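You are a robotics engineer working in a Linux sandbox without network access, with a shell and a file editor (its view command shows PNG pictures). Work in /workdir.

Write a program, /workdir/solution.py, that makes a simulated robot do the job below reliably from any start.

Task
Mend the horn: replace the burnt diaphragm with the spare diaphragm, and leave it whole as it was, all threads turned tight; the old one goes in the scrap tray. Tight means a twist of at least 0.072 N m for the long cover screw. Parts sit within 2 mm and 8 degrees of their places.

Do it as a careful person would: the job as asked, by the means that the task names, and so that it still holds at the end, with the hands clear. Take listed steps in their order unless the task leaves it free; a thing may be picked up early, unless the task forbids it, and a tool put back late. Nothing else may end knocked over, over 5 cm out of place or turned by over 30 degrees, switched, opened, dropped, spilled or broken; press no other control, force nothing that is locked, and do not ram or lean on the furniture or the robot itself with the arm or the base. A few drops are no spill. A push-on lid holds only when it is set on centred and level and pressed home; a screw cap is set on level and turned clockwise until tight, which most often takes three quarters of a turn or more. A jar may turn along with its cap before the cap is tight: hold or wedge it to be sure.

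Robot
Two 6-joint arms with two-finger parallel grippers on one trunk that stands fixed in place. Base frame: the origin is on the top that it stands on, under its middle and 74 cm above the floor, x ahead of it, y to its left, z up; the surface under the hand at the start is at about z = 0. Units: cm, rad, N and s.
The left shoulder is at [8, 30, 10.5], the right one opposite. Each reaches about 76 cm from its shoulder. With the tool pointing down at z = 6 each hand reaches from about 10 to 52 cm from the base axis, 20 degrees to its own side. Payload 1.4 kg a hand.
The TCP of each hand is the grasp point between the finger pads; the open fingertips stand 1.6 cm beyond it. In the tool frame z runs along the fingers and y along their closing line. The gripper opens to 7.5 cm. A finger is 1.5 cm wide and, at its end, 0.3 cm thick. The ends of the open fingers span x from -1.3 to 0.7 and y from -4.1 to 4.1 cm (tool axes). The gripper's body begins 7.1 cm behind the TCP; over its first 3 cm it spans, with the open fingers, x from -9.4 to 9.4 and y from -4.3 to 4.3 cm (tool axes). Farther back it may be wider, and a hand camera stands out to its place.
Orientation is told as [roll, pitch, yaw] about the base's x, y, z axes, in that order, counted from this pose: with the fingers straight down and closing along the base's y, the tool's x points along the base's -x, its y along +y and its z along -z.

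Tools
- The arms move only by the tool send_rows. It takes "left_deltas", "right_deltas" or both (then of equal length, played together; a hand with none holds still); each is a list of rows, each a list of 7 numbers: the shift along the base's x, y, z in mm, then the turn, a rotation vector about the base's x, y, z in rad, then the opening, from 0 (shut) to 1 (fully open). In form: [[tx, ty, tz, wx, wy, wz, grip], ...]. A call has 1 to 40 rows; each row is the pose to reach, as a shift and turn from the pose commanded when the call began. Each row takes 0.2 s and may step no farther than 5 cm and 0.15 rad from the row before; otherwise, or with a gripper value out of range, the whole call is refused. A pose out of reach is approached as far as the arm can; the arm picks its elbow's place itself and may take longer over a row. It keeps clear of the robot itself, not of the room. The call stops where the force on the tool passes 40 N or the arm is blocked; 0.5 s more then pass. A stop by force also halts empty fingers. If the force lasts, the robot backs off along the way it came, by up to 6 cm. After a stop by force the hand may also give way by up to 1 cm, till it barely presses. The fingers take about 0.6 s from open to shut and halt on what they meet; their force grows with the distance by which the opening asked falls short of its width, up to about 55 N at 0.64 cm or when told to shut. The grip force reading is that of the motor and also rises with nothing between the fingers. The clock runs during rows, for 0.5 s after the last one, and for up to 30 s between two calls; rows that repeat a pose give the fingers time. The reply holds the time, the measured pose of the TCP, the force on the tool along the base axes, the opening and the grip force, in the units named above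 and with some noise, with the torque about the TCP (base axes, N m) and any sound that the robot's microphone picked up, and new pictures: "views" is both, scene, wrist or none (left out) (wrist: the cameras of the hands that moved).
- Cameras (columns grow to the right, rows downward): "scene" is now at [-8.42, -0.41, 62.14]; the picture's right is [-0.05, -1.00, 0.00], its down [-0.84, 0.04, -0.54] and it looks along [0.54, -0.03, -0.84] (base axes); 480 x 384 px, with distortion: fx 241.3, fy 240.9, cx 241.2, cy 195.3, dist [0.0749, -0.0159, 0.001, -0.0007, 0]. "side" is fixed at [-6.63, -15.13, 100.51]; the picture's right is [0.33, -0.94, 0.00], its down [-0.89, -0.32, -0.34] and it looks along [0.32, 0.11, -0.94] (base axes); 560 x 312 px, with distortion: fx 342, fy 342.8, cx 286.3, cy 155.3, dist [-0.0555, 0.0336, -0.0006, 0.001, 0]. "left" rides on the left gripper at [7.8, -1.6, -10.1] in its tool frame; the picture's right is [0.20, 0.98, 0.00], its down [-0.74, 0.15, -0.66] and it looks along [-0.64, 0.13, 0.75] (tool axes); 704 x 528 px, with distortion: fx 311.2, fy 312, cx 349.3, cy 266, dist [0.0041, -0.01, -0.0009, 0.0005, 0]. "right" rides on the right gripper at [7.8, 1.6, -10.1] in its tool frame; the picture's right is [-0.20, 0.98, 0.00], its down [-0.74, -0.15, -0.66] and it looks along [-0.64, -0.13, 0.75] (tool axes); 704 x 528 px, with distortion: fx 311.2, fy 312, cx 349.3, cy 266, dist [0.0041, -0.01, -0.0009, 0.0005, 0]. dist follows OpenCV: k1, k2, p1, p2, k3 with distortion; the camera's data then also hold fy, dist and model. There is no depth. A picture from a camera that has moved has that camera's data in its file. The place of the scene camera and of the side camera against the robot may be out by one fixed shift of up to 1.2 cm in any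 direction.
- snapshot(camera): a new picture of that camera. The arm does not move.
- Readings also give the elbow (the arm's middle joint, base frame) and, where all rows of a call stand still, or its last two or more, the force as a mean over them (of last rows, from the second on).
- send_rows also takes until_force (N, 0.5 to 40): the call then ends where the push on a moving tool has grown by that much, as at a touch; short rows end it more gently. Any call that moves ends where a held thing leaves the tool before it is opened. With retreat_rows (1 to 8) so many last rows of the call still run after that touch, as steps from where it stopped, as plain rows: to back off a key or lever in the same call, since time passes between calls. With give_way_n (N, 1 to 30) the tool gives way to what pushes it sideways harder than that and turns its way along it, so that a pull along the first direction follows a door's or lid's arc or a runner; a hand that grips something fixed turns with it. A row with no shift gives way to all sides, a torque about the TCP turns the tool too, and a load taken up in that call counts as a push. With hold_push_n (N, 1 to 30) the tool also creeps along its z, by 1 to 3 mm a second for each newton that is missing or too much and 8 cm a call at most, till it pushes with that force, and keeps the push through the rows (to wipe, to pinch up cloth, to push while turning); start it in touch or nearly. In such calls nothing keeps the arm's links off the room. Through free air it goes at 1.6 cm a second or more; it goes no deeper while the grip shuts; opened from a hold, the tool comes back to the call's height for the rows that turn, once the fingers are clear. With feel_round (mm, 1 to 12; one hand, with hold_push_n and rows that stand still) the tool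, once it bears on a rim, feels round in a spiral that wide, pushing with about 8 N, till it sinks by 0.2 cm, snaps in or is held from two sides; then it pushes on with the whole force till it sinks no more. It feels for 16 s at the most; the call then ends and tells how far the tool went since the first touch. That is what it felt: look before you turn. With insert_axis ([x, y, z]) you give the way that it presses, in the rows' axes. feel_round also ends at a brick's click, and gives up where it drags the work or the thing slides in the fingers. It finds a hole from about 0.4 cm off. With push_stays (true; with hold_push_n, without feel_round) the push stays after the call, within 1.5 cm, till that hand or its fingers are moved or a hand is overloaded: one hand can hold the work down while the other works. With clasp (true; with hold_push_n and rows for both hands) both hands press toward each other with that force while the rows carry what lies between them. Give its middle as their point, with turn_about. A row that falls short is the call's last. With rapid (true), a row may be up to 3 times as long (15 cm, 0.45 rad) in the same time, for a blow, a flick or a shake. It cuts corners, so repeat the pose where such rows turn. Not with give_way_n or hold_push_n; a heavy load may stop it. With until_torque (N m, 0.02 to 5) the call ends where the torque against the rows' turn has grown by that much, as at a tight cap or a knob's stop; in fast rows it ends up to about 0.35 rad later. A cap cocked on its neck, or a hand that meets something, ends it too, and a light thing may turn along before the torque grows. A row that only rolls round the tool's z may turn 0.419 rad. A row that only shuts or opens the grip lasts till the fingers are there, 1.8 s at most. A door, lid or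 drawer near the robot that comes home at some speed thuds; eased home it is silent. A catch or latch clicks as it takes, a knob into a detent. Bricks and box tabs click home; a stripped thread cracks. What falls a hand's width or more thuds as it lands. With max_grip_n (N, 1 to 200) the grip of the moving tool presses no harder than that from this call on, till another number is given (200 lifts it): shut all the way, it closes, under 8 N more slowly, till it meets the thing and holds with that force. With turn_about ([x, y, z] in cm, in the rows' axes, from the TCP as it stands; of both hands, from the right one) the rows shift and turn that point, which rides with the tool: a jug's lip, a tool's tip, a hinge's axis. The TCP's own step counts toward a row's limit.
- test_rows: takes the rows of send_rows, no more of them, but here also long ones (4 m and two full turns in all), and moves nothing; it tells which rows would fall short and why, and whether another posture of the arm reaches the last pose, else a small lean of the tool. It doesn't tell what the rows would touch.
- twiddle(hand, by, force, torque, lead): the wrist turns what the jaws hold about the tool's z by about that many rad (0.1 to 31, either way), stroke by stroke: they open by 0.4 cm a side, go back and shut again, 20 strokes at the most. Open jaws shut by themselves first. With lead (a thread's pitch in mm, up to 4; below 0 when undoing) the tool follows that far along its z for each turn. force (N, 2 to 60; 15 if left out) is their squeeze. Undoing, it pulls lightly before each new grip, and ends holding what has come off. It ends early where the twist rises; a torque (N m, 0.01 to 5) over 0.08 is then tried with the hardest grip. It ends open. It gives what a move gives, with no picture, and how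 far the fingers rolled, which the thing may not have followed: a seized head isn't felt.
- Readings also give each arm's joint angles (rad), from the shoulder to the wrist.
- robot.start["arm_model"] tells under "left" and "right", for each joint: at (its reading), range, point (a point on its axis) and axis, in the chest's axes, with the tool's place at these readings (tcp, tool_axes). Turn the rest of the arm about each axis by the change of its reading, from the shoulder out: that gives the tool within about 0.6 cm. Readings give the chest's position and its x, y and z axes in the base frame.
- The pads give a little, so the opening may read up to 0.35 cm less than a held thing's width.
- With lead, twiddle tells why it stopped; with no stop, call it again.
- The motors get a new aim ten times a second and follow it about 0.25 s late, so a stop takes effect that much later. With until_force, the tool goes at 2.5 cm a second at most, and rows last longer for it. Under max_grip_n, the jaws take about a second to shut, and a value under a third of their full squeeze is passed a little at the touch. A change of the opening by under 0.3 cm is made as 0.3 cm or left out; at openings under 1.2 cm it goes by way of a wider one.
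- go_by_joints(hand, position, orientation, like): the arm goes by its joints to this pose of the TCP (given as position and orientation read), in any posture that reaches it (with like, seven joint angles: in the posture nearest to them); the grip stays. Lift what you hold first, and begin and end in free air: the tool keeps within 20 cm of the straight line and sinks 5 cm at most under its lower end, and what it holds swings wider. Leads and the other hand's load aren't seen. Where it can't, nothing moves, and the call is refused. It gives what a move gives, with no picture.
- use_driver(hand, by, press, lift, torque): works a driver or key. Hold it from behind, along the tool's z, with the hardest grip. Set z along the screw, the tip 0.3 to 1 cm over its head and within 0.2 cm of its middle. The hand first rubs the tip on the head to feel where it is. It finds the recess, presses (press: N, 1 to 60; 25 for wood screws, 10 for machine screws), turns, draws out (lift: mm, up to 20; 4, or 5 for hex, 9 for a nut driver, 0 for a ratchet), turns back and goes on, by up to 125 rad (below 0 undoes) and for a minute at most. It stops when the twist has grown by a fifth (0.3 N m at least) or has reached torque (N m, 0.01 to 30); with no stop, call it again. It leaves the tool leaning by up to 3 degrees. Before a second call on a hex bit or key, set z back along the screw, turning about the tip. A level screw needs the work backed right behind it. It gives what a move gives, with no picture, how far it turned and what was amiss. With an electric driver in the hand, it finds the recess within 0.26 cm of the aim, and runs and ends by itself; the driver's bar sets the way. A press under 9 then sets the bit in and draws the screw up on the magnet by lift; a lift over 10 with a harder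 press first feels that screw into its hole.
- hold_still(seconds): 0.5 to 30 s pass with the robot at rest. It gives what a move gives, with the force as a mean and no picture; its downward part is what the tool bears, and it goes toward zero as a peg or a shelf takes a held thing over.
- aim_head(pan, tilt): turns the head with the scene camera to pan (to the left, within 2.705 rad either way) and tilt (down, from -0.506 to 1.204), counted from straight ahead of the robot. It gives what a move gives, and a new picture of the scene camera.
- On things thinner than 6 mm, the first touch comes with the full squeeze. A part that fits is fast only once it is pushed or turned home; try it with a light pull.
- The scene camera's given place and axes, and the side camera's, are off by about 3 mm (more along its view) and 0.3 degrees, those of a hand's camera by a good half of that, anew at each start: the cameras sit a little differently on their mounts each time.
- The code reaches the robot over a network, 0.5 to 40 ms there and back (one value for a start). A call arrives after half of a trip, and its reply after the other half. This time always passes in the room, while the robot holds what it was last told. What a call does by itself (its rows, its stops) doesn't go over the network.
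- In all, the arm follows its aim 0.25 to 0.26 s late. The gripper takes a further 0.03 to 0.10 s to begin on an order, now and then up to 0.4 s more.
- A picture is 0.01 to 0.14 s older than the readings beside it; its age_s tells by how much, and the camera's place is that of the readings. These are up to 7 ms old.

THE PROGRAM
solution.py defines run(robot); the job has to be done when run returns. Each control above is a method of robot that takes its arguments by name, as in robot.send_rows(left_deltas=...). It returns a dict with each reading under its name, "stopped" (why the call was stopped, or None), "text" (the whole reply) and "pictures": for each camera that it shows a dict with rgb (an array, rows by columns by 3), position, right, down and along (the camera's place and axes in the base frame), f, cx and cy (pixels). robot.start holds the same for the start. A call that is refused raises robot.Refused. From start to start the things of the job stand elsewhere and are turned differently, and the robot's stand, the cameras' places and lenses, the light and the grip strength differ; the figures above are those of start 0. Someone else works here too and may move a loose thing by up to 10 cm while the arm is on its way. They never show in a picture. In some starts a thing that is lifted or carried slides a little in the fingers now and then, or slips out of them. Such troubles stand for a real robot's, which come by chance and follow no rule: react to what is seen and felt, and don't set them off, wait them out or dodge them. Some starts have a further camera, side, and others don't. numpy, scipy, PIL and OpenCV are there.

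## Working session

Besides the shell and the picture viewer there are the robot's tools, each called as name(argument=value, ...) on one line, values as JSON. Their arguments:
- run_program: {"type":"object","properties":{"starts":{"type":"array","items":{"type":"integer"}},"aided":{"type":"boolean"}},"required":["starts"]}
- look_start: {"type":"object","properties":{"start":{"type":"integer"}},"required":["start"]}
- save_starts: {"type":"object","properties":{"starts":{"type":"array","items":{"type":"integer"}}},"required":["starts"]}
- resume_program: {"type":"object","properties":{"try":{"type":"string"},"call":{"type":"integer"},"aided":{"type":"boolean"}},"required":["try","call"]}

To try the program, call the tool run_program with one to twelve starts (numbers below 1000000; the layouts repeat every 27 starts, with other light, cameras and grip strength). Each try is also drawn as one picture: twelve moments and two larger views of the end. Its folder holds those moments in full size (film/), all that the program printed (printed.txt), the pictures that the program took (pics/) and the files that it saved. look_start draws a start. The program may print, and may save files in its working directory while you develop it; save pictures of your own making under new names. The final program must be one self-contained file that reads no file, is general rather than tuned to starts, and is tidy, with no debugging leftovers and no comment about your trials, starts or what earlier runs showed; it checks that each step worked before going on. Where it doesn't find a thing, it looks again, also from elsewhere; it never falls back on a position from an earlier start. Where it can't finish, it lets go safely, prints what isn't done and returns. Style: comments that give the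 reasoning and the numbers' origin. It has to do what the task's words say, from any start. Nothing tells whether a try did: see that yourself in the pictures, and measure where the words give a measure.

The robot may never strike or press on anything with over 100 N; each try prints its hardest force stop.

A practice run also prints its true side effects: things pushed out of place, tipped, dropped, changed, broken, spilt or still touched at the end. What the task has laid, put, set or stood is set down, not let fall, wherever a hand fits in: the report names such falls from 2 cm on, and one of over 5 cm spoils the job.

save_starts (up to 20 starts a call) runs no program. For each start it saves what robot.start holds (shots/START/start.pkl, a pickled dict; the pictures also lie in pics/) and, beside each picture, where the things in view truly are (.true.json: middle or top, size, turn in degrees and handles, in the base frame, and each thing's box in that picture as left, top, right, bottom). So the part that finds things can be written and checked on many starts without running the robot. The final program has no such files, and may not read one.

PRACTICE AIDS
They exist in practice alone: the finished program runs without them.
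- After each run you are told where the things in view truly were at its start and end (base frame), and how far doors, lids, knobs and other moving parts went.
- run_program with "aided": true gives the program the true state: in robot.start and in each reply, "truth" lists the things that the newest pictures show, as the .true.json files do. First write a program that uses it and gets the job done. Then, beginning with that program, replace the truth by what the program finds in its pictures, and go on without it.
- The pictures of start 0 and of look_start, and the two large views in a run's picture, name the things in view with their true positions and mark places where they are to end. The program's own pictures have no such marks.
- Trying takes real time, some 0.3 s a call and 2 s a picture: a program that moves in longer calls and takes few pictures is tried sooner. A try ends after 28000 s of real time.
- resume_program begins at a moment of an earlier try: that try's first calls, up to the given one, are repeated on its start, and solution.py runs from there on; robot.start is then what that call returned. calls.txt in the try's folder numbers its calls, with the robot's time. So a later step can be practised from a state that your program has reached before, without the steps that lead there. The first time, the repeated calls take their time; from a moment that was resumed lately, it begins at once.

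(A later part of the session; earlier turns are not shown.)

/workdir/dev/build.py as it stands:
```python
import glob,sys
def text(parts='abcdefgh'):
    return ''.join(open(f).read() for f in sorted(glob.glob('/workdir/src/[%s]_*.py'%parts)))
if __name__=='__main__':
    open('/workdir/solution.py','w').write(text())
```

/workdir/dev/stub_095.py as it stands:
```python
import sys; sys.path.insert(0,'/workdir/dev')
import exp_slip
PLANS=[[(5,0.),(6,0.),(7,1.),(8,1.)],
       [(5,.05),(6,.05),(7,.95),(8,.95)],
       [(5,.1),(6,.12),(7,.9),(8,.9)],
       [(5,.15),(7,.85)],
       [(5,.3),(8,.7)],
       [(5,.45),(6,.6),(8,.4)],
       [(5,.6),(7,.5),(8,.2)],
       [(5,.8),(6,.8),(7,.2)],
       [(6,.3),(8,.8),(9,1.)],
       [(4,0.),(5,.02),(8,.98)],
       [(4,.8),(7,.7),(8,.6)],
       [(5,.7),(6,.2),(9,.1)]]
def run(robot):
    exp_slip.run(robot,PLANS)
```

run_program(starts=[334,346,347,348,349,350,351,352,353,354,355,356], aided=true)

```text
start 334: the program ran to its end; ended at 1217 s after 741 calls; force stops 0; side effects: none; picture: runs/095_start334/film.png
truly, at the start (base frame, cm): spare diaphragm middle [47.8, -8.3, 0.8], turned 86.0 degrees; blue driver cover middle [33.2, -15.0, 9.8], turned -90.0 degrees; long cover screw middle [36.9, -15.0, 9.0], turned -90.0 degrees; scrap top [33.8, 13.0, 0.4], turned -90.0 degrees; speaker horn middle [32.8, -15.0, 4.2], turned -90.0 degrees; cross screwdriver middle [45.6, -37.6, 10.1], turned 15.0 degrees; way bar (green end pushed in: it drives in; red: o middle [37.5, -39.2, 10.8], slid to -0.5 (shut -0.5, open 0.5); electric cross screwdriver middle [37.6, -39.7, 15.9], turned 15.0 degrees; tool block middle [41.7, -38.7, 3.5], turned 15.0 degrees; electric cross screwdriver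 shaft middle [37.6, -39.8, 5.5], turned to 0.1 degrees (shut 0.0, open 360.0); scrap tray middle [33.8, 13.0, 1.5], turned -90.0 degrees; pink packing pad middle [23.3, -33.0, 0.4], turned -90.0 degrees; leaflet middle [63.2, -15.0, 13.3], turned -90.0 degrees; spirit bottle middle [18.3, -43.0, 4.1], turned -91.0 degrees; screw block middle [21.8, 1.0, 1.3], turned -90.0 degrees
truly, at the end (base frame, cm): spare diaphragm middle [32.5, -15.1, 8.6], turned -93.0 degrees; blue driver cover middle [33.0, -15.2, 9.8], turned -91.0 degrees; long cover screw middle [36.6, -15.3, 9.0], turned -41.0 degrees; long cover screw middle [30.6, -11.5, 9.0], turned 76.0 degrees; burnt diaphragm middle [34.2, 12.6, 1.2], turned -62.0 degrees; scrap top [33.9, 12.9, 0.4], turned -90.0 degrees; electric cross screwdriver middle [37.7, -40.0, 15.9], turned 28.0 degrees; way bar (green end pushed in: it drives in; red: o middle [37.9, -40.4, 10.8], slid to 0.5 (shut -0.5, open 0.5); pink packing pad middle [23.3, -33.0, 0.4], turned -90.0 degrees; cross screwdriver middle [45.7, -37.6, 10.1], turned 15.0 degrees; spirit bottle middle [18.3, -43.0, 4.1], turned -91.0 degrees; electric cross screwdriver shaft middle [37.6, -39.8, 5.5], turned to 8388.9 degrees (shut 0.0, open 360.0); speaker horn middle [32.5, -15.1, 4.2], turned -92.0 degrees; tool block middle [41.7, -38.7, 3.5], turned 15.0 degrees; scrap tray middle [33.9, 12.9, 1.5], turned -90.0 degrees; screw block middle [21.8, 1.0, 1.3], turned -90.0 degrees
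truly, parts that move: way bar (green end pushed in: it drives in; red: o slides from -5 (shut) to 5 (open) mm: -5 at the start, -5 to 5 on the way, 5 at the end; electric cross screwdriver shaft turns from 0 (shut) to 360 (open) degrees: 0.1 at the start, 0.1 to 14303.6 on the way, 8388.9 at the end
[plan] 4 [(5, 0.3), (8, 0.7)]
[end] -0.2
[drop] ring [39.46 -1.86 11.03]
[fell] {'centre': [39.8, -3.5, 2.0], 'yaw': -60.0, 'tilt': 36}
the ring slipped out of the left hand; looking for it
[drop] ring [ 16.74 -16.08  14.35]
[fell] {'centre': [17.5, -18.4, 0.5], 'yaw': 19.0, 'tilt': 0}
the ring slipped out of the left hand; looking for it
=== DONE call 741 t 1216.5 real 2030
X 0 M 0 pick False 1 seat False 0 sink 6 run_driver 6 hunt 0

start 346: the program ran to its end; ended at 976 s after 370 calls; force stops 0; side effects: none; picture: runs/095_start346/film.png
truly, at the start (base frame, cm): spare diaphragm middle [41.1, -32.0, 0.8], turned 137.0 degrees; blue driver cover middle [38.2, -10.0, 9.8], turned -90.0 degrees; scrap top [38.8, 18.0, 0.4], turned -90.0 degrees; way bar (green end pushed in: it drives in; red: o middle [36.9, -42.8, 10.8], slid to -0.5 (shut -0.5, open 0.5); electric cross screwdriver middle [36.8, -43.2, 15.9], turned -21.0 degrees; electric cross screwdriver shaft middle [36.7, -43.3, 5.5], turned to 0.1 degrees (shut 0.0, open 360.0); scrap tray middle [38.8, 18.0, 1.5], turned -90.0 degrees; pink packing pad middle [28.3, -28.0, 0.4], turned -90.0 degrees; cross screwdriver middle [44.5, -46.3, 10.1], turned -21.0 degrees; tool block middle [40.6, -44.8, 3.5], turned -21.0 degrees; spirit bottle middle [23.3, -38.0, 4.1], turned -91.0 degrees; speaker horn middle [37.8, -10.0, 4.2], turned -90.0 degrees; screw block middle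 [26.8, 6.0, 1.3], turned -90.0 degrees; leaflet middle [61.5, -4.3, 13.3], turned -95.0 degrees
truly, at the end (base frame, cm): spare diaphragm middle [23.1, -13.1, 0.8], turned -108.0 degrees; clamping ring middle [47.2, -23.8, 0.5], turned 149.0 degrees; blue driver cover middle [33.1, 34.4, 2.0], turned -28.0 degrees; burnt diaphragm middle [37.8, -10.0, 8.8], turned -99.0 degrees; scrap top [38.8, 18.0, 0.4], turned -90.0 degrees; electric cross screwdriver middle [36.6, -43.5, 15.9], turned -20.0 degrees; screw block middle [26.8, 6.0, 1.3], turned -90.0 degrees; way bar (green end pushed in: it drives in; red: o middle [36.8, -43.0, 10.9], slid to -0.5 (shut -0.5, open 0.5); spirit bottle middle [23.3, -38.0, 4.1], turned -91.0 degrees; electric cross screwdriver shaft middle [36.7, -43.3, 5.5], turned to 13243.1 degrees (shut 0.0, open 360.0); cross screwdriver middle [44.5, -46.3, 10.1], turned -21.0 degrees; scrap tray middle [38.8, 18.0, 1.5], turned -90.0 degrees; pink packing pad middle [28.3, -28.0, 0.4], turned -90.0 degrees; tool block middle [40.6, -44.8, 3.5], turned -21.0 degrees; speaker horn middle [37.8, -10.0, 4.2], turned -90.0 degrees
truly, parts that move: way bar (green end pushed in: it drives in; red: o slides from -5 (shut) to 5 (open) mm: -5 at the start, -5 to -5 on the way, -5 at the end; electric cross screwdriver shaft turns from 0 (shut) to 360 (open) degrees: 0.1 at the start, 0.1 to 13243.1 on the way, 13243.1 at the end
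[plan] 6 [(5, 0.6), (7, 0.5), (8, 0.2)]
[end] -0.4
the cover slipped out of the left hand; looking for it
[drop] ring [37.45 -9.38 14.47]
[fell] {'centre': [47.2, -23.8, 0.5], 'yaw': 149.0, 'tilt': 180}
the ring slipped out of the left hand; looking for it
FAILED take out the ring GiveUp('the ring can not be seen well')
['main_', '<lambda>', 'handle', 'persist', 'inspect']
X 4 M 1 pick False 0 seat False 0 sink 3 run_driver 3 hunt 11

start 347: the program ran to its end; ended at 821 s after 479 calls; force stops 0; side effects: none; picture: runs/095_start347/film.png
truly, at the start (base frame, cm): spare diaphragm middle [13.4, -6.5, 1.4], turned 23.0 degrees; blue driver cover middle [33.2, -5.0, 9.8], turned -90.0 degrees; scrap top [33.8, 23.0, 0.4], turned -90.0 degrees; way bar (green end pushed in: it drives in; red: o middle [33.9, -39.3, 10.8], slid to -0.5 (shut -0.5, open 0.5); electric cross screwdriver middle [33.8, -39.7, 15.9], turned -20.0 degrees; cross screwdriver middle [41.5, -42.7, 10.1], turned -20.0 degrees; electric cross screwdriver shaft middle [33.7, -39.8, 5.5], turned to 0.1 degrees (shut 0.0, open 360.0); scrap tray middle [33.8, 23.0, 1.5], turned -90.0 degrees; tool block middle [37.6, -41.2, 3.5], turned -20.0 degrees; spirit bottle middle [18.3, -33.0, 4.1], turned -91.0 degrees; speaker horn middle [32.8, -5.0, 4.2], turned -90.0 degrees; screw block middle [21.8, 11.0, 1.3], turned -90.0 degrees; leaflet middle [58.1, 8.6, 13.3], turned -91.0 degrees; pink packing pad middle [17.9, -9.0, 0.4], turned -65.0 degrees
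truly, at the end (base frame, cm): spare diaphragm middle [32.8, -5.0, 8.6], turned -90.0 degrees; clamping ring middle [36.8, 3.5, 0.9], turned 28.0 degrees; blue driver cover middle [33.9, 10.4, 2.0], turned -73.0 degrees; long cover screw middle [37.3, 11.4, 1.7], turned 174.0 degrees; long cover screw middle [32.5, 6.2, 1.7], turned -17.0 degrees; burnt diaphragm middle [33.9, 23.1, 1.2], turned 36.0 degrees; scrap top [33.8, 23.0, 0.4], turned -90.0 degrees; speaker horn middle [32.8, -5.0, 4.2], turned -90.0 degrees; electric cross screwdriver middle [33.8, -40.1, 15.9], turned -20.0 degrees; screw block middle [21.8, 11.0, 1.3], turned -90.0 degrees; scrap tray middle [33.8, 23.0, 1.5], turned -90.0 degrees; way bar (green end pushed in: it drives in; red: o middle [33.9, -39.5, 10.9], slid to -0.5 (shut -0.5, open 0.5); leaflet middle [58.1, 8.6, 13.3], turned -91.0 degrees; spirit bottle middle [18.3, -33.0, 4.1], turned -91.0 degrees; pink packing pad middle [17.9, -9.0, 0.4], turned -65.0 degrees; cross screwdriver middle [41.5, -42.7, 10.1], turned -20.0 degrees
truly, parts that move: way bar (green end pushed in: it drives in; red: o slides from -5 (shut) to 5 (open) mm: -5 at the start, -5 to -5 on the way, -5 at the end; electric cross screwdriver shaft turns from 0 (shut) to 360 (open) degrees: 0.1 at the start, 0.1 to 12851.9 on the way, 12851.9 at the end
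[plan] 2 [(5, 0.1), (6, 0.12), (7, 0.9), (8, 0.9)]
[end] -0.3
[drop] ring [36.57 -0.17 11.29]
[fell] {'centre': [42.5, 10.0, 0.5], 'yaw': -51.0, 'tilt': 180}
the ring slipped out of the left hand; looking for it
[drop] burnt diaphragm [35.86  0.16 10.3 ]
[fell] {'centre': [39.6, 5.7, 0.8], 'yaw': 22.0, 'tilt': 180}
the burnt diaphragm slipped out of the left hand; looking for it
[drop] spare diaphragm [30.93 -4.34 16.39]
[fell] {'centre': [30.2, -4.7, 8.9], 'yaw': -75.0, 'tilt': 0}
the spare diaphragm slipped out of the left hand; looking for it
[drop] ring [35.96  0.09 17.6 ]
[fell] {}
the ring slipped out of the left hand; looking for it
FAILED put in the ring GiveUp('there is no room to move the ring')
['main_', '<lambda>', 'handle', 'persist', 'install', 'make_ready', 'park_part', 'waiting_place']
X 12 M 0 pick False 0 seat False 0 sink 3 run_driver 3 hunt 0

start 348: the program ran to its end; ended at 988 s after 668 calls; force stops 0; side effects: none; picture: runs/095_start348/film.png
truly, at the start (base frame, cm): spare diaphragm middle [19.6, -21.6, 0.8], turned -9.0 degrees; blue driver cover middle [33.2, -15.0, 9.8], turned -90.0 degrees; scrap top [33.8, 13.0, 0.4], turned -90.0 degrees; speaker horn middle [32.8, -15.0, 4.2], turned -90.0 degrees; way bar (green end pushed in: it drives in; red: o middle [31.9, -47.4, 10.8], slid to -0.5 (shut -0.5, open 0.5); cross screwdriver middle [40.0, -49.3, 10.1], turned -9.0 degrees; pink packing pad middle [23.3, -33.0, 0.4], turned -90.0 degrees; scrap tray middle [33.8, 13.0, 1.5], turned -90.0 degrees; electric cross screwdriver middle [31.9, -47.9, 15.9], turned -9.0 degrees; tool block middle [36.0, -48.7, 3.5], turned -9.0 degrees; leaflet middle [55.4, -14.4, 13.3], turned -97.0 degrees; spirit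 bottle middle [18.3, -43.0, 4.1], turned -91.0 degrees; screw block middle [21.8, 1.0, 1.3], turned -90.0 degrees
truly, at the end (base frame, cm): spare diaphragm middle [32.2, -15.2, 8.7], turned -96.0 degrees; blue driver cover middle [32.7, -15.4, 9.8], turned -92.0 degrees; long cover screw middle [36.4, -15.5, 9.0], turned 33.0 degrees; long cover screw middle [30.4, -11.7, 9.0], turned -102.0 degrees; burnt diaphragm middle [33.7, 13.1, 1.2], turned -31.0 degrees; scrap top [33.8, 13.0, 0.4], turned -90.0 degrees; electric cross screwdriver middle [31.6, -48.2, 15.9], turned -10.0 degrees; way bar (green end pushed in: it drives in; red: o middle [31.6, -48.6, 10.8], slid to 0.5 (shut -0.5, open 0.5); pink packing pad middle [23.3, -33.0, 0.4], turned -90.0 degrees; spirit bottle middle [18.3, -43.0, 4.1], turned -91.0 degrees; speaker horn middle [32.3, -15.4, 4.2], turned -92.0 degrees; cross screwdriver middle [40.1, -49.3, 10.1], turned -9.0 degrees; electric cross screwdriver shaft middle [31.8, -48.0, 5.5], turned to 7955.7 degrees (shut 0.0, open 360.0); scrap tray middle [33.8, 13.0, 1.5], turned -90.0 degrees; tool block middle [36.0, -48.7, 3.5], turned -9.0 degrees; screw block middle [21.8, 1.0, 1.3], turned -90.0 degrees
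truly, parts that move: way bar (green end pushed in: it drives in; red: o slides from -5 (shut) to 5 (open) mm: -5 at the start, -5 to 5 on the way, 5 at the end; electric cross screwdriver shaft turns from 0 (shut) to 360 (open) degrees: 0.1 at the start, 0.1 to 13491.1 on the way, 7955.7 at the end
[plan] 8 [(6, 0.3), (8, 0.8), (9, 1.0)]
[end] -0.6
[drop] burnt diaphragm [38.28 -1.91 10.  ]
[fell] {'centre': [36.9, -1.7, 0.8], 'yaw': -39.0, 'tilt': 0}
the burnt diaphragm slipped out of the left hand; looking for it
[drop] ring [41.85 -1.71 17.44]
[fell] {}
the ring slipped out of the left hand; looking for it
[drop] cover [ 33.41 -13.91  12.79]
[fell] {'centre': [33.3, -15.0, 9.8], 'yaw': -91.0, 'tilt': 0}
the cover slipped out of the left hand; looking for it
=== DONE call 668 t 988.2 real 1749
X 2 M 1 pick False 0 seat False 0 sink 6 run_driver 6 hunt 0

start 349: the program ran to its end; ended at 1294 s after 647 calls; force stops 0; side effects: none; picture: runs/095_start349/film.png
truly, at the start (base frame, cm): spare diaphragm middle [24.2, -13.8, 0.8], turned 41.0 degrees; blue driver cover middle [38.2, -10.0, 9.8], turned -90.0 degrees; scrap top [38.8, 18.0, 0.4], turned -90.0 degrees; scrap tray middle [38.8, 18.0, 1.5], turned -90.0 degrees; pink packing pad middle [28.3, -28.0, 0.4], turned -90.0 degrees; cross screwdriver middle [45.1, -44.9, 10.1], turned 24.0 degrees; way bar (green end pushed in: it drives in; red: o middle [37.2, -47.7, 10.8], slid to -0.5 (shut -0.5, open 0.5); tool block middle [41.3, -46.5, 3.5], turned 24.0 degrees; electric cross screwdriver middle [37.4, -48.1, 15.9], turned 24.0 degrees; electric cross screwdriver shaft middle [37.4, -48.2, 5.5], turned to 0.1 degrees (shut 0.0, open 360.0); spirit bottle middle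 [23.3, -38.0, 4.1], turned -91.0 degrees; speaker horn middle [37.8, -10.0, 4.2], turned -90.0 degrees; leaflet middle [64.0, -19.6, 13.3], turned -92.0 degrees; screw block middle [26.8, 6.0, 1.3], turned -90.0 degrees
truly, at the end (base frame, cm): spare diaphragm middle [37.8, -10.0, 8.6], turned -90.0 degrees; clamping ring middle [27.0, -4.0, 0.5], turned -89.0 degrees; blue driver cover middle [25.5, 11.0, 3.6], turned -69.0 degrees; scrap top [38.8, 18.0, 0.4], turned -90.0 degrees; screw block middle [28.1, 7.0, 1.3], turned -88.0 degrees; speaker horn middle [37.8, -10.0, 4.2], turned -90.0 degrees; electric cross screwdriver middle [37.4, -48.5, 15.9], turned 25.0 degrees; spirit bottle middle [23.3, -38.0, 4.1], turned -91.0 degrees; pink packing pad middle [28.3, -28.0, 0.4], turned -90.0 degrees; way bar (green end pushed in: it drives in; red: o middle [37.1, -47.9, 10.9], slid to -0.5 (shut -0.5, open 0.5); scrap tray middle [38.8, 18.0, 1.5], turned -90.0 degrees; cross screwdriver middle [45.0, -44.9, 10.1], turned 24.0 degrees; electric cross screwdriver shaft middle [37.3, -48.3, 5.5], turned to 14470.6 degrees (shut 0.0, open 360.0); tool block middle [41.3, -46.5, 3.5], turned 24.0 degrees; leaflet middle [64.0, -19.6, 13.3], turned -92.0 degrees
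truly, parts that move: way bar (green end pushed in: it drives in; red: o slides from -5 (shut) to 5 (open) mm: -5 at the start, -5 to -5 on the way, -5 at the end; electric cross screwdriver shaft turns from 0 (shut) to 360 (open) degrees: 0.1 at the start, 0.1 to 14470.6 on the way, 14470.6 at the end
[plan] 1 [(5, 0.05), (6, 0.05), (7, 0.95), (8, 0.95)]
[end] -0.1
[drop] ring [38.46 -9.84 12.68]
[fell] {'centre': [37.9, -10.0, 9.5], 'yaw': -89.0, 'tilt': 0}
the ring slipped out of the left hand; looking for it
[drop] burnt diaphragm [38.96 -7.4  10.29]
[fell] {'centre': [38.5, -8.0, 8.9], 'yaw': -87.0, 'tilt': 0}
the burnt diaphragm slipped out of the left hand; looking for it
[drop] spare diaphragm [37.34 -9.83 17.9 ]
[fell] {'centre': [37.0, -9.9, 8.8], 'yaw': -91.0, 'tilt': 5}
the spare diaphragm slipped out of the left hand; looking for it
the ring slipped out of the left hand; looking for it
[drop] ring [27.14 -4.12  7.37]
[fell] {'centre': [27.0, -4.0, 0.5], 'yaw': -89.0, 'tilt': 0}
the ring slipped out of the left hand; looking for it
FAILED put in the ring GiveUp('the ring could not be moved')
['main_', '<lambda>', 'handle', 'persist']
X 18 M 0 pick False 13 seat False 0 sink 3 run_driver 3 hunt 1

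start 350: the program ran to its end; ended at 1041 s after 444 calls; force stops 0; side effects: none; picture: runs/095_start350/film.png
truly, at the start (base frame, cm): spare diaphragm middle [19.4, -14.2, 0.8], turned -134.0 degrees; blue driver cover middle [33.2, -5.0, 9.8], turned -90.0 degrees; scrap top [33.8, 23.0, 0.4], turned -90.0 degrees; cross screwdriver middle [41.0, -39.8, 10.1], turned 2.0 degrees; way bar (green end pushed in: it drives in; red: o middle [32.6, -39.5, 10.8], slid to -0.5 (shut -0.5, open 0.5); scrap tray middle [33.8, 23.0, 1.5], turned -90.0 degrees; electric cross screwdriver middle [32.7, -40.0, 15.9], turned 2.0 degrees; tool block middle [36.8, -40.0, 3.5], turned 2.0 degrees; pink packing pad middle [23.3, -23.0, 0.4], turned -90.0 degrees; spirit bottle middle [18.3, -33.0, 4.1], turned -91.0 degrees; speaker horn middle [32.8, -5.0, 4.2], turned -90.0 degrees; screw block middle [21.8, 11.0, 1.3], turned -90.0 degrees; leaflet middle [57.7, -7.3, 13.3], turned -74.0 degrees
truly, at the end (base frame, cm): spare diaphragm middle [17.8, -10.8, 0.8], turned -109.0 degrees; clamping ring middle [30.8, -4.5, 9.3], turned -91.0 degrees; blue driver cover middle [34.3, 11.1, 2.0], turned -71.0 degrees; burnt diaphragm middle [32.8, -5.0, 8.6], turned -90.0 degrees; scrap top [33.8, 23.0, 0.4], turned -90.0 degrees; electric cross screwdriver middle [32.6, -40.4, 15.9], turned 2.0 degrees; way bar (green end pushed in: it drives in; red: o middle [32.5, -39.8, 10.9], slid to -0.5 (shut -0.5, open 0.5); cross screwdriver middle [40.9, -39.8, 10.1], turned 2.0 degrees; electric cross screwdriver shaft middle [32.5, -40.1, 5.5], turned to 14372.1 degrees (shut 0.0, open 360.0); spirit bottle middle [18.3, -33.0, 4.1], turned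 -91.0 degrees; tool block middle [36.8, -40.0, 3.5], turned 2.0 degrees; pink packing pad middle [23.3, -23.0, 0.4], turned -90.0 degrees; scrap tray middle [33.8, 23.0, 1.5], turned -90.0 degrees; screw block middle [21.8, 11.0, 1.3], turned -90.0 degrees; speaker horn middle [32.8, -5.0, 4.2], turned -90.0 degrees; leaflet middle [57.7, -7.3, 13.3], turned -74.0 degrees
truly, parts that move: way bar (green end pushed in: it drives in; red: o slides from -5 (shut) to 5 (open) mm: -5 at the start, -5 to -5 on the way, -5 at the end; electric cross screwdriver shaft turns from 0 (shut) to 360 (open) degrees: 0.1 at the start, 0.1 to 14372.1 on the way, 14372.1 at the end
[plan] 3 [(5, 0.15), (7, 0.85)]
[end] 0.1
the cover slipped out of the left hand; looking for it
[drop] ring [30.95 -4.85 11.97]
[fell] {'centre': [30.8, -4.5, 9.3], 'yaw': -91.0, 'tilt': 23}
the ring slipped out of the left hand; looking for it
FAILED take out the ring GiveUp('the ring is nowhere to be seen')
['main_', '<lambda>', 'handle', 'persist', 'inspect', 'hunt']
X 7 M 0 pick False 0 seat False 0 sink 3 run_driver 3 hunt 9

start 351: the program ran to its end; ended at 1185 s after 405 calls; force stops 0; side effects: none; picture: runs/095_start351/film.png
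truly, at the start (base frame, cm): spare diaphragm middle [18.2, -11.6, 0.8], turned 173.0 degrees; blue driver cover middle [38.2, -10.0, 9.8], turned -90.0 degrees; scrap top [38.8, 18.0, 0.4], turned -90.0 degrees; way bar (green end pushed in: it drives in; red: o middle [43.6, -42.7, 10.8], slid to -0.5 (shut -0.5, open 0.5); electric cross screwdriver middle [43.6, -43.1, 15.9], turned -13.0 degrees; electric cross screwdriver shaft middle [43.5, -43.2, 5.5], turned to 0.1 degrees (shut 0.0, open 360.0); scrap tray middle [38.8, 18.0, 1.5], turned -90.0 degrees; pink packing pad middle [28.3, -28.0, 0.4], turned -90.0 degrees; tool block middle [47.6, -44.2, 3.5], turned -13.0 degrees; cross screwdriver middle [51.6, -45.1, 10.1], turned -13.0 degrees; spirit bottle middle [23.3, -38.0, 4.1], turned -91.0 degrees; speaker horn middle [37.8, -10.0, 4.2], turned -90.0 degrees; leaflet middle [58.5, -14.1, 13.3], turned -89.0 degrees; screw block middle [26.8, 6.0, 1.3], turned -90.0 degrees
truly, at the end (base frame, cm): spare diaphragm middle [18.2, -11.6, 0.8], turned 173.0 degrees; clamping ring middle [30.2, 42.5, 1.8], turned -20.0 degrees; blue driver cover middle [40.3, 33.5, 2.0], turned -32.0 degrees; long cover screw middle [42.2, 36.6, 1.7], turned -37.0 degrees; long cover screw middle [36.0, 33.3, 1.7], turned 119.0 degrees; long cover screw middle [42.0, 29.5, 1.7], turned -179.0 degrees; burnt diaphragm middle [30.4, 42.6, 0.8], turned -16.0 degrees; scrap top [38.8, 18.0, 0.4], turned -90.0 degrees; spirit bottle middle [23.3, -38.0, 4.1], turned -91.0 degrees; electric cross screwdriver middle [43.5, -43.5, 15.9], turned -13.0 degrees; way bar (green end pushed in: it drives in; red: o middle [43.6, -42.9, 10.9], slid to -0.5 (shut -0.5, open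 0.5); pink packing pad middle [28.3, -28.0, 0.4], turned -90.0 degrees; electric cross screwdriver shaft middle [43.4, -43.3, 5.5], turned to 14167.2 degrees (shut 0.0, open 360.0); cross screwdriver middle [51.6, -45.2, 10.1], turned -13.0 degrees; tool block middle [47.6, -44.2, 3.5], turned -13.0 degrees; scrap tray middle [38.8, 18.0, 1.5], turned -90.0 degrees
truly, parts that move: way bar (green end pushed in: it drives in; red: o slides from -5 (shut) to 5 (open) mm: -5 at the start, -5 to -5 on the way, -5 at the end; electric cross screwdriver shaft turns from 0 (shut) to 360 (open) degrees: 0.1 at the start, 0.1 to 14167.2 on the way, 14167.2 at the end
[plan] 10 [(4, 0.8), (7, 0.7), (8, 0.6)]
[end] -0.4
[drop] cover [36.78 -9.83 16.49]
[fell] {'centre': [38.2, -10.1, 9.8], 'yaw': -91.0, 'tilt': 0}
the cover slipped out of the left hand; looking for it
FAILED lay the burnt diaphragm in the scrap tray GiveUp('the burnt diaphragm can not be seen well')
['main_', '<lambda>', 'handle', 'persist', 'inspect']
X 7 M 3 pick False 2 seat False 0 sink 3 run_driver 3 hunt 9

start 352: the program ran to its end; ended at 989 s after 628 calls; force stops 0; side effects: none; picture: runs/095_start352/film.png
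truly, at the start (base frame, cm): spare diaphragm middle [18.3, -1.4, 0.8], turned -55.0 degrees; blue driver cover middle [33.2, -5.0, 9.8], turned -90.0 degrees; scrap top [33.8, 23.0, 0.4], turned -90.0 degrees; way bar (green end pushed in: it drives in; red: o middle [36.6, -36.0, 10.8], slid to -0.5 (shut -0.5, open 0.5); electric cross screwdriver middle [36.3, -36.4, 15.9], turned -41.0 degrees; electric cross screwdriver shaft middle [36.1, -36.3, 5.5], turned to 0.1 degrees (shut 0.0, open 360.0); cross screwdriver middle [42.8, -41.3, 10.1], turned -37.0 degrees; tool block middle [39.5, -38.9, 3.5], turned -37.0 degrees; scrap tray middle [33.8, 23.0, 1.5], turned -90.0 degrees; pink packing pad middle [23.3, -23.0, 0.4], turned -90.0 degrees; spirit bottle middle [18.3, -33.0, 4.1], turned -91.0 degrees; speaker horn middle [32.8, -5.0, 4.2], turned -90.0 degrees; screw block middle [21.8, 11.0, 1.3], turned -90.0 degrees; leaflet middle [55.0, -6.4, 13.3], turned -89.0 degrees
truly, at the end (base frame, cm): spare diaphragm middle [32.7, -5.1, 8.6], turned -90.0 degrees; blue driver cover middle [33.2, -5.1, 9.8], turned -90.0 degrees; long cover screw middle [36.8, -5.1, 9.0], turned -76.0 degrees; long cover screw middle [30.7, -1.5, 9.0], turned -46.0 degrees; long cover screw middle [30.6, -8.6, 9.0], turned 25.0 degrees; burnt diaphragm middle [34.4, 22.8, 1.2], turned 4.0 degrees; scrap top [33.9, 23.0, 0.4], turned -90.0 degrees; electric cross screwdriver middle [36.2, -36.6, 15.9], turned -41.0 degrees; way bar (green end pushed in: it drives in; red: o middle [35.8, -36.9, 10.8], slid to 0.5 (shut -0.5, open 0.5); spirit bottle middle [18.3, -33.0, 4.1], turned -91.0 degrees; electric cross screwdriver shaft middle [36.1, -36.4, 5.5], turned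 to 8357.6 degrees (shut 0.0, open 360.0); cross screwdriver middle [42.8, -41.3, 10.1], turned -37.0 degrees; pink packing pad middle [23.3, -23.0, 0.4], turned -90.0 degrees; tool block middle [39.5, -38.9, 3.5], turned -37.0 degrees; scrap tray middle [33.9, 23.0, 1.5], turned -90.0 degrees; screw block middle [21.8, 11.0, 1.3], turned -90.0 degrees
truly, parts that move: way bar (green end pushed in: it drives in; red: o slides from -5 (shut) to 5 (open) mm: -5 at the start, -5 to 5 on the way, 5 at the end; electric cross screwdriver shaft turns from 0 (shut) to 360 (open) degrees: 0.1 at the start, 0.1 to 14258.3 on the way, 8357.6 at the end
[plan] 11 [(5, 0.7), (6, 0.2), (9, 0.1)]
[end] 0.2
[turn] driver [ 0.  1. -0. -1.  1. -5.] ERR [-12.4 -12.7  -0.2] mm tilt [0.5 0.6]
[drop] ring [32.48 -6.02 15.66]
[fell] {'centre': [32.9, -4.6, 9.6], 'yaw': -86.0, 'tilt': 3}
the ring slipped out of the left hand; looking for it
[drop] burnt diaphragm [36.8   1.58  9.99]
[fell] {'centre': [38.1, 3.1, 2.3], 'yaw': -84.0, 'tilt': 22}
the burnt diaphragm slipped out of the left hand; looking for it
[drop] cover [37.91  8.31  3.36]
[fell] {'centre': [37.2, 10.3, 2.0], 'yaw': -69.0, 'tilt': 0}
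the cover slipped out of the left hand; looking for it
=== DONE call 628 t 988.8 real 1723
X 3 M 1 pick False 0 seat False 0 sink 6 run_driver 6 hunt 1

start 353: the program ran to its end; ended at 1026 s after 628 calls; force stops 0; side effects: hn burnt was dropped, not set down; picture: runs/095_start353/film.png
truly, at the start (base frame, cm): spare diaphragm middle [28.2, -25.3, 1.4], turned 131.0 degrees; blue driver cover middle [38.2, -10.0, 9.8], turned -90.0 degrees; scrap top [38.8, 18.0, 0.4], turned -90.0 degrees; pink packing pad middle [32.9, -26.0, 0.4], turned -109.0 degrees; way bar (green end pushed in: it drives in; red: o middle [41.6, -44.1, 10.8], slid to -0.5 (shut -0.5, open 0.5); scrap tray middle [38.8, 18.0, 1.5], turned -90.0 degrees; electric cross screwdriver middle [41.5, -44.6, 15.9], turned -13.0 degrees; electric cross screwdriver shaft middle [41.4, -44.6, 5.5], turned to 0.1 degrees (shut 0.0, open 360.0); tool block middle [45.5, -45.6, 3.5], turned -13.0 degrees; cross screwdriver middle [49.5, -46.6, 10.1], turned -13.0 degrees; spirit bottle middle [23.3, -38.0, 4.1], turned -91.0 degrees; speaker horn middle [37.8, -10.0, 4.2], turned -90.0 degrees; leaflet middle [60.9, -10.5, 13.3], turned -90.0 degrees; screw block middle [26.8, 6.0, 1.3], turned -90.0 degrees
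truly, at the end (base frame, cm): spare diaphragm middle [37.6, -10.1, 8.6], turned -92.0 degrees; blue driver cover middle [38.1, -10.1, 9.8], turned -92.0 degrees; long cover screw middle [41.7, -10.1, 9.0], turned -12.0 degrees; long cover screw middle [35.6, -6.5, 9.0], turned 173.0 degrees; long cover screw middle [35.5, -13.6, 9.0], turned -146.0 degrees; burnt diaphragm middle [36.0, 21.1, 1.2], turned -1.0 degrees; scrap top [38.7, 18.0, 0.4], turned -90.0 degrees; spirit bottle middle [23.3, -38.0, 4.1], turned -91.0 degrees; electric cross screwdriver middle [41.5, -45.0, 15.9], turned -12.0 degrees; way bar (green end pushed in: it drives in; red: o middle [41.4, -45.4, 10.8], slid to 0.5 (shut -0.5, open 0.5); pink packing pad middle [32.9, -26.0, 0.4], turned -109.0 degrees; electric cross screwdriver shaft middle [41.4, -44.7, 5.5], turned to 7846.1 degrees (shut 0.0, open 360.0); scrap tray middle [38.7, 18.0, 1.5], turned -90.0 degrees; cross screwdriver middle [49.5, -46.6, 10.1], turned -13.0 degrees; speaker horn middle [37.6, -10.1, 4.2], turned -91.0 degrees; screw block middle [26.8, 6.0, 1.3], turned -90.0 degrees
truly, parts that move: way bar (green end pushed in: it drives in; red: o slides from -5 (shut) to 5 (open) mm: -5 at the start, -5 to 5 on the way, 5 at the end; electric cross screwdriver shaft turns from 0 (shut) to 360 (open) degrees: 0.1 at the start, 0.1 to 13748.2 on the way, 7846.1 at the end
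[plan] 5 [(5, 0.45), (6, 0.6), (8, 0.4)]
[end] 0.5
[drop] ring [37.59 -9.77 14.29]
[fell] {'centre': [37.9, -10.1, 9.5], 'yaw': -89.0, 'tilt': 0}
the ring slipped out of the left hand; looking for it
[drop] burnt diaphragm [43.33 13.6   9.12]
[fell] {}
the burnt diaphragm slipped out of the left hand; looking for it
[drop] ring [ 22.22 -11.77   7.87]
[fell] {'centre': [22.2, -10.9, 0.5], 'yaw': -106.0, 'tilt': 0}
the ring slipped out of the left hand; looking for it
=== DONE call 628 t 1025.8 real 1910
X 0 M 2 pick False 0 seat False 1 sink 6 run_driver 6 hunt 0

start 354: the program ran to its end; ended at 935 s after 366 calls; force stops 0; side effects: none; picture: runs/095_start354/film.png
truly, at the start (base frame, cm): spare diaphragm middle [44.2, -12.4, 0.8], turned 105.0 degrees; blue driver cover middle [33.2, -15.0, 9.8], turned -90.0 degrees; scrap top [33.8, 13.0, 0.4], turned -90.0 degrees; cross screwdriver middle [43.8, -44.3, 10.1], turned 4.0 degrees; way bar (green end pushed in: it drives in; red: o middle [35.4, -44.3, 10.8], slid to -0.5 (shut -0.5, open 0.5); electric cross screwdriver middle [35.5, -44.8, 15.9], turned 4.0 degrees; electric cross screwdriver shaft middle [35.4, -44.9, 5.5], turned to 0.1 degrees (shut 0.0, open 360.0); tool block middle [39.7, -44.6, 3.5], turned 4.0 degrees; speaker horn middle [32.8, -15.0, 4.2], turned -90.0 degrees; scrap tray middle [33.8, 13.0, 1.5], turned -90.0 degrees; pink packing pad middle [23.3, -33.0, 0.4], turned -90.0 degrees; leaflet middle [61.4, -22.2, 13.3], turned -88.0 degrees; spirit bottle middle [18.3, -43.0, 4.1], turned -91.0 degrees; screw block middle [21.8, 1.0, 1.3], turned -90.0 degrees
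truly, at the end (base frame, cm): spare diaphragm middle [17.3, -10.5, 0.8], turned -105.0 degrees; clamping ring middle [35.1, -4.2, 2.3], turned 69.0 degrees; blue driver cover middle [35.2, 0.9, 2.0], turned -76.0 degrees; long cover screw middle [38.7, 1.8, 1.7], turned -49.0 degrees; long cover screw middle [31.9, 3.7, 1.7], turned -43.0 degrees; long cover screw middle [33.6, -3.2, 1.7], turned 76.0 degrees; burnt diaphragm middle [32.8, -15.0, 8.6], turned -92.0 degrees; scrap top [33.8, 13.0, 0.4], turned -90.0 degrees; electric cross screwdriver middle [35.7, -45.2, 15.9], turned 6.0 degrees; spirit bottle middle [18.3, -43.0, 4.1], turned -91.0 degrees; way bar (green end pushed in: it drives in; red: o middle [35.5, -44.6, 10.9], slid to -0.5 (shut -0.5, open 0.5); electric cross screwdriver shaft middle [35.4, -44.9, 5.5], turned to 14459.2 degrees (shut 0.0, open 360.0); pink packing pad middle [23.3, -33.0, 0.4], turned -90.0 degrees; cross screwdriver middle [43.8, -44.3, 10.1], turned 4.0 degrees; tool block middle [39.7, -44.6, 3.5], turned 4.0 degrees; speaker horn middle [32.8, -15.0, 4.2], turned -90.0 degrees
truly, parts that move: way bar (green end pushed in: it drives in; red: o slides from -5 (shut) to 5 (open) mm: -5 at the start, -5 to -5 on the way, -5 at the end; electric cross screwdriver shaft turns from 0 (shut) to 360 (open) degrees: 0.1 at the start, 0.1 to 14459.2 on the way, 14459.2 at the end
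[plan] 9 [(4, 0.0), (5, 0.02), (8, 0.98)]
[end] 0.1
[drop] cover [ 32.67 -15.53  12.  ]
[fell] {'centre': [33.3, -15.0, 9.8], 'yaw': -90.0, 'tilt': 0}
the cover slipped out of the left hand; looking for it
[drop] ring [ 33.45 -14.8   12.08]
[fell] {}
the ring slipped out of the left hand; looking for it
FAILED take out the ring GiveUp('the ring can not be seen well')
['main_', '<lambda>', 'handle', 'persist', 'inspect']
X 3 M 0 pick False 0 seat False 0 sink 3 run_driver 3 hunt 9

start 355: the program ran to its end; ended at 1575 s after 774 calls; force stops 0; side effects: none; picture: runs/095_start355/film.png
truly, at the start (base frame, cm): spare diaphragm middle [14.6, -21.0, 0.8], turned 101.0 degrees; blue driver cover middle [28.2, -15.0, 9.8], turned -90.0 degrees; long cover screw middle [31.9, -15.0, 9.0], turned -90.0 degrees; scrap top [28.8, 13.0, 0.4], turned -90.0 degrees; leaflet middle [51.2, -16.9, 13.3], turned -97.0 degrees; speaker horn middle [27.8, -15.0, 4.2], turned -90.0 degrees; scrap tray middle [28.8, 13.0, 1.5], turned -90.0 degrees; cross screwdriver middle [42.1, -45.2, 10.1], turned -4.0 degrees; electric cross screwdriver middle [33.9, -44.6, 15.9], turned -4.0 degrees; tool block middle [38.0, -44.9, 3.5], turned -4.0 degrees; pink packing pad middle [18.3, -33.0, 0.4], turned -90.0 degrees; spirit bottle middle [13.3, -43.0, 4.1], turned -91.0 degrees; screw block middle [16.8, 1.0, 1.3], turned -90.0 degrees
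truly, at the end (base frame, cm): spare diaphragm middle [27.8, -15.1, 8.6], turned -92.0 degrees; blue driver cover middle [28.1, -15.0, 9.8], turned -90.0 degrees; long cover screw middle [31.8, -15.1, 9.0], turned 25.0 degrees; long cover screw middle [25.7, -11.5, 9.0], turned -143.0 degrees; long cover screw middle [25.7, -18.6, 9.0], turned 14.0 degrees; burnt diaphragm middle [28.8, 12.7, 1.2], turned -140.0 degrees; scrap top [28.8, 13.0, 0.4], turned -90.0 degrees; electric cross screwdriver middle [34.0, -44.8, 15.9], turned -5.0 degrees; way bar (green end pushed in: it drives in; red: o middle [33.9, -45.3, 10.8], slid to 0.5 (shut -0.5, open 0.5); pink packing pad middle [18.3, -33.0, 0.4], turned -90.0 degrees; electric cross screwdriver shaft middle [33.8, -44.7, 5.5], turned to 9613.2 degrees (shut 0.0, open 360.0); cross screwdriver middle [42.1, -45.2, 10.1], turned -4.0 degrees; speaker horn middle [27.7, -15.0, 4.2], turned -90.0 degrees; spirit bottle middle [13.3, -43.0, 4.1], turned -91.0 degrees; tool block middle [38.0, -44.9, 3.5], turned -4.0 degrees; scrap tray middle [28.8, 13.0, 1.5], turned -90.0 degrees
truly, parts that move: way bar (green end pushed in: it drives in; red: o slides from -5 (shut) to 5 (open) mm: -5 at the start, -5 to 5 on the way, 5 at the end; electric cross screwdriver shaft turns from 0 (shut) to 360 (open) degrees: 0.1 at the start, 0.1 to 15497.9 on the way, 9613.2 at the end
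[plan] 7 [(5, 0.8), (6, 0.8), (7, 0.2)]
[end] -0.3
[drop] ring [ 26.09 -13.55  21.24]
[fell] {}
the ring slipped out of the left hand; looking for it
[drop] burnt diaphragm [33.39 15.15  9.24]
[fell] {'centre': [28.2, 15.4, 1.2], 'yaw': 162.0, 'tilt': 180}
the burnt diaphragm slipped out of the left hand; looking for it
[drop] spare diaphragm [ 11.62 -10.12   5.05]
[fell] {'centre': [13.2, -9.5, 0.8], 'yaw': -176.0, 'tilt': 0}
the spare diaphragm slipped out of the left hand; looking for it
=== DONE call 774 t 1574.8 real 2806
X 9 M 1 pick False 0 seat False 0 sink 8 run_driver 6 hunt 7

start 356: the program ran to its end; ended at 996 s after 650 calls; force stops 0; side effects: none; picture: runs/095_start356/film.png
truly, at the start (base frame, cm): spare diaphragm middle [40.4, -26.7, 0.8], turned 146.0 degrees; blue driver cover middle [38.2, -10.0, 9.8], turned -90.0 degrees; scrap top [38.8, 18.0, 0.4], turned -90.0 degrees; cross screwdriver middle [41.0, -39.4, 10.1], turned 13.0 degrees; way bar (green end pushed in: it drives in; red: o middle [32.8, -40.7, 10.8], slid to -0.5 (shut -0.5, open 0.5); tool block middle [37.0, -40.3, 3.5], turned 13.0 degrees; electric cross screwdriver middle [32.9, -41.1, 15.9], turned 13.0 degrees; electric cross screwdriver shaft middle [32.9, -41.2, 5.5], turned to 0.1 degrees (shut 0.0, open 360.0); scrap tray middle [38.8, 18.0, 1.5], turned -90.0 degrees; pink packing pad middle [28.3, -28.0, 0.4], turned -90.0 degrees; spirit bottle middle [23.3, -38.0, 4.1], turned -91.0 degrees; speaker horn middle [37.8, -10.0, 4.2], turned -90.0 degrees; leaflet middle [63.5, -15.4, 13.3], turned -95.0 degrees; screw block middle [26.8, 6.0, 1.3], turned -90.0 degrees
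truly, at the end (base frame, cm): spare diaphragm middle [37.7, -10.1, 8.6], turned -90.0 degrees; blue driver cover middle [38.1, -10.0, 9.8], turned -90.0 degrees; long cover screw middle [41.8, -10.1, 9.0], turned -115.0 degrees; long cover screw middle [35.7, -6.5, 9.0], turned -179.0 degrees; long cover screw middle [35.6, -13.6, 9.0], turned 150.0 degrees; burnt diaphragm middle [39.1, 18.1, 1.2], turned -56.0 degrees; scrap top [38.9, 18.0, 0.4], turned -90.0 degrees; electric cross screwdriver middle [32.9, -41.5, 15.9], turned 13.0 degrees; way bar (green end pushed in: it drives in; red: o middle [33.0, -41.9, 10.8], slid to 0.5 (shut -0.5, open 0.5); cross screwdriver middle [41.1, -39.5, 10.1], turned 13.0 degrees; spirit bottle middle [23.3, -38.0, 4.1], turned -91.0 degrees; electric cross screwdriver shaft middle [32.9, -41.3, 5.5], turned to 8327.0 degrees (shut 0.0, open 360.0); pink packing pad middle [28.3, -28.0, 0.4], turned -90.0 degrees; tool block middle [37.1, -40.3, 3.5], turned 13.0 degrees; scrap tray middle [38.9, 18.0, 1.5], turned -90.0 degrees; speaker horn middle [37.7, -10.1, 4.2], turned -90.0 degrees
truly, parts that move: way bar (green end pushed in: it drives in; red: o slides from -5 (shut) to 5 (open) mm: -5 at the start, -5 to 5 on the way, 5 at the end; electric cross screwdriver shaft turns from 0 (shut) to 360 (open) degrees: 0.1 at the start, 0.1 to 14219.5 on the way, 8327 at the end
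[plan] 0 [(5, 0.0), (6, 0.0), (7, 1.0), (8, 1.0)]
[end] 0.0
[drop] ring [38.24 -9.95 12.24]
[fell] {'centre': [37.8, -9.9, 9.5], 'yaw': -90.0, 'tilt': 0}
the ring slipped out of the left hand; looking for it
[drop] burnt diaphragm [38.3  -9.97 10.75]
[fell] {'centre': [37.8, -10.0, 8.6], 'yaw': -90.0, 'tilt': 0}
the burnt diaphragm slipped out of the left hand; looking for it
[drop] spare diaphragm [37.83 -9.52 19.11]
[fell] {'centre': [38.0, -9.8, 8.8], 'yaw': -75.0, 'tilt': 3}
the spare diaphragm slipped out of the left hand; looking for it
[drop] ring [38.35 -9.96 14.36]
[fell] {'centre': [37.9, -10.1, 9.5], 'yaw': -88.0, 'tilt': 0}
the ring slipped out of the left hand; looking for it
=== DONE call 650 t 995.9 real 1740
X 0 M 0 pick False 0 seat False 0 sink 6 run_driver 6 hunt 0
```

```bash
cd /workdir && cp solution.py dev/stub_095.py && cp -r src src_bak12 && python dev/build.py && wc -l solution.py src/*.py && awk 'length>120' src/*.py | head; ls runs | tail -20
```

```text
  2344 solution.py
    88 src/a_head.py
   521 src/b_vision.py
   462 src/c_arm.py
    67 src/d_models.py
   356 src/e_bench.py
   436 src/f_parts.py
   397 src/g_job.py
    17 src/h_run.py
  4688 total
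093_start340
093_start341
093_start342
093_start343
093_start344
093_start345
094_start334
094_start336
095_start334
095_start346
095_start347
095_start348
095_start349
095_start350
095_start351
095_start352
095_start353
095_start354
095_start355
095_start356
```

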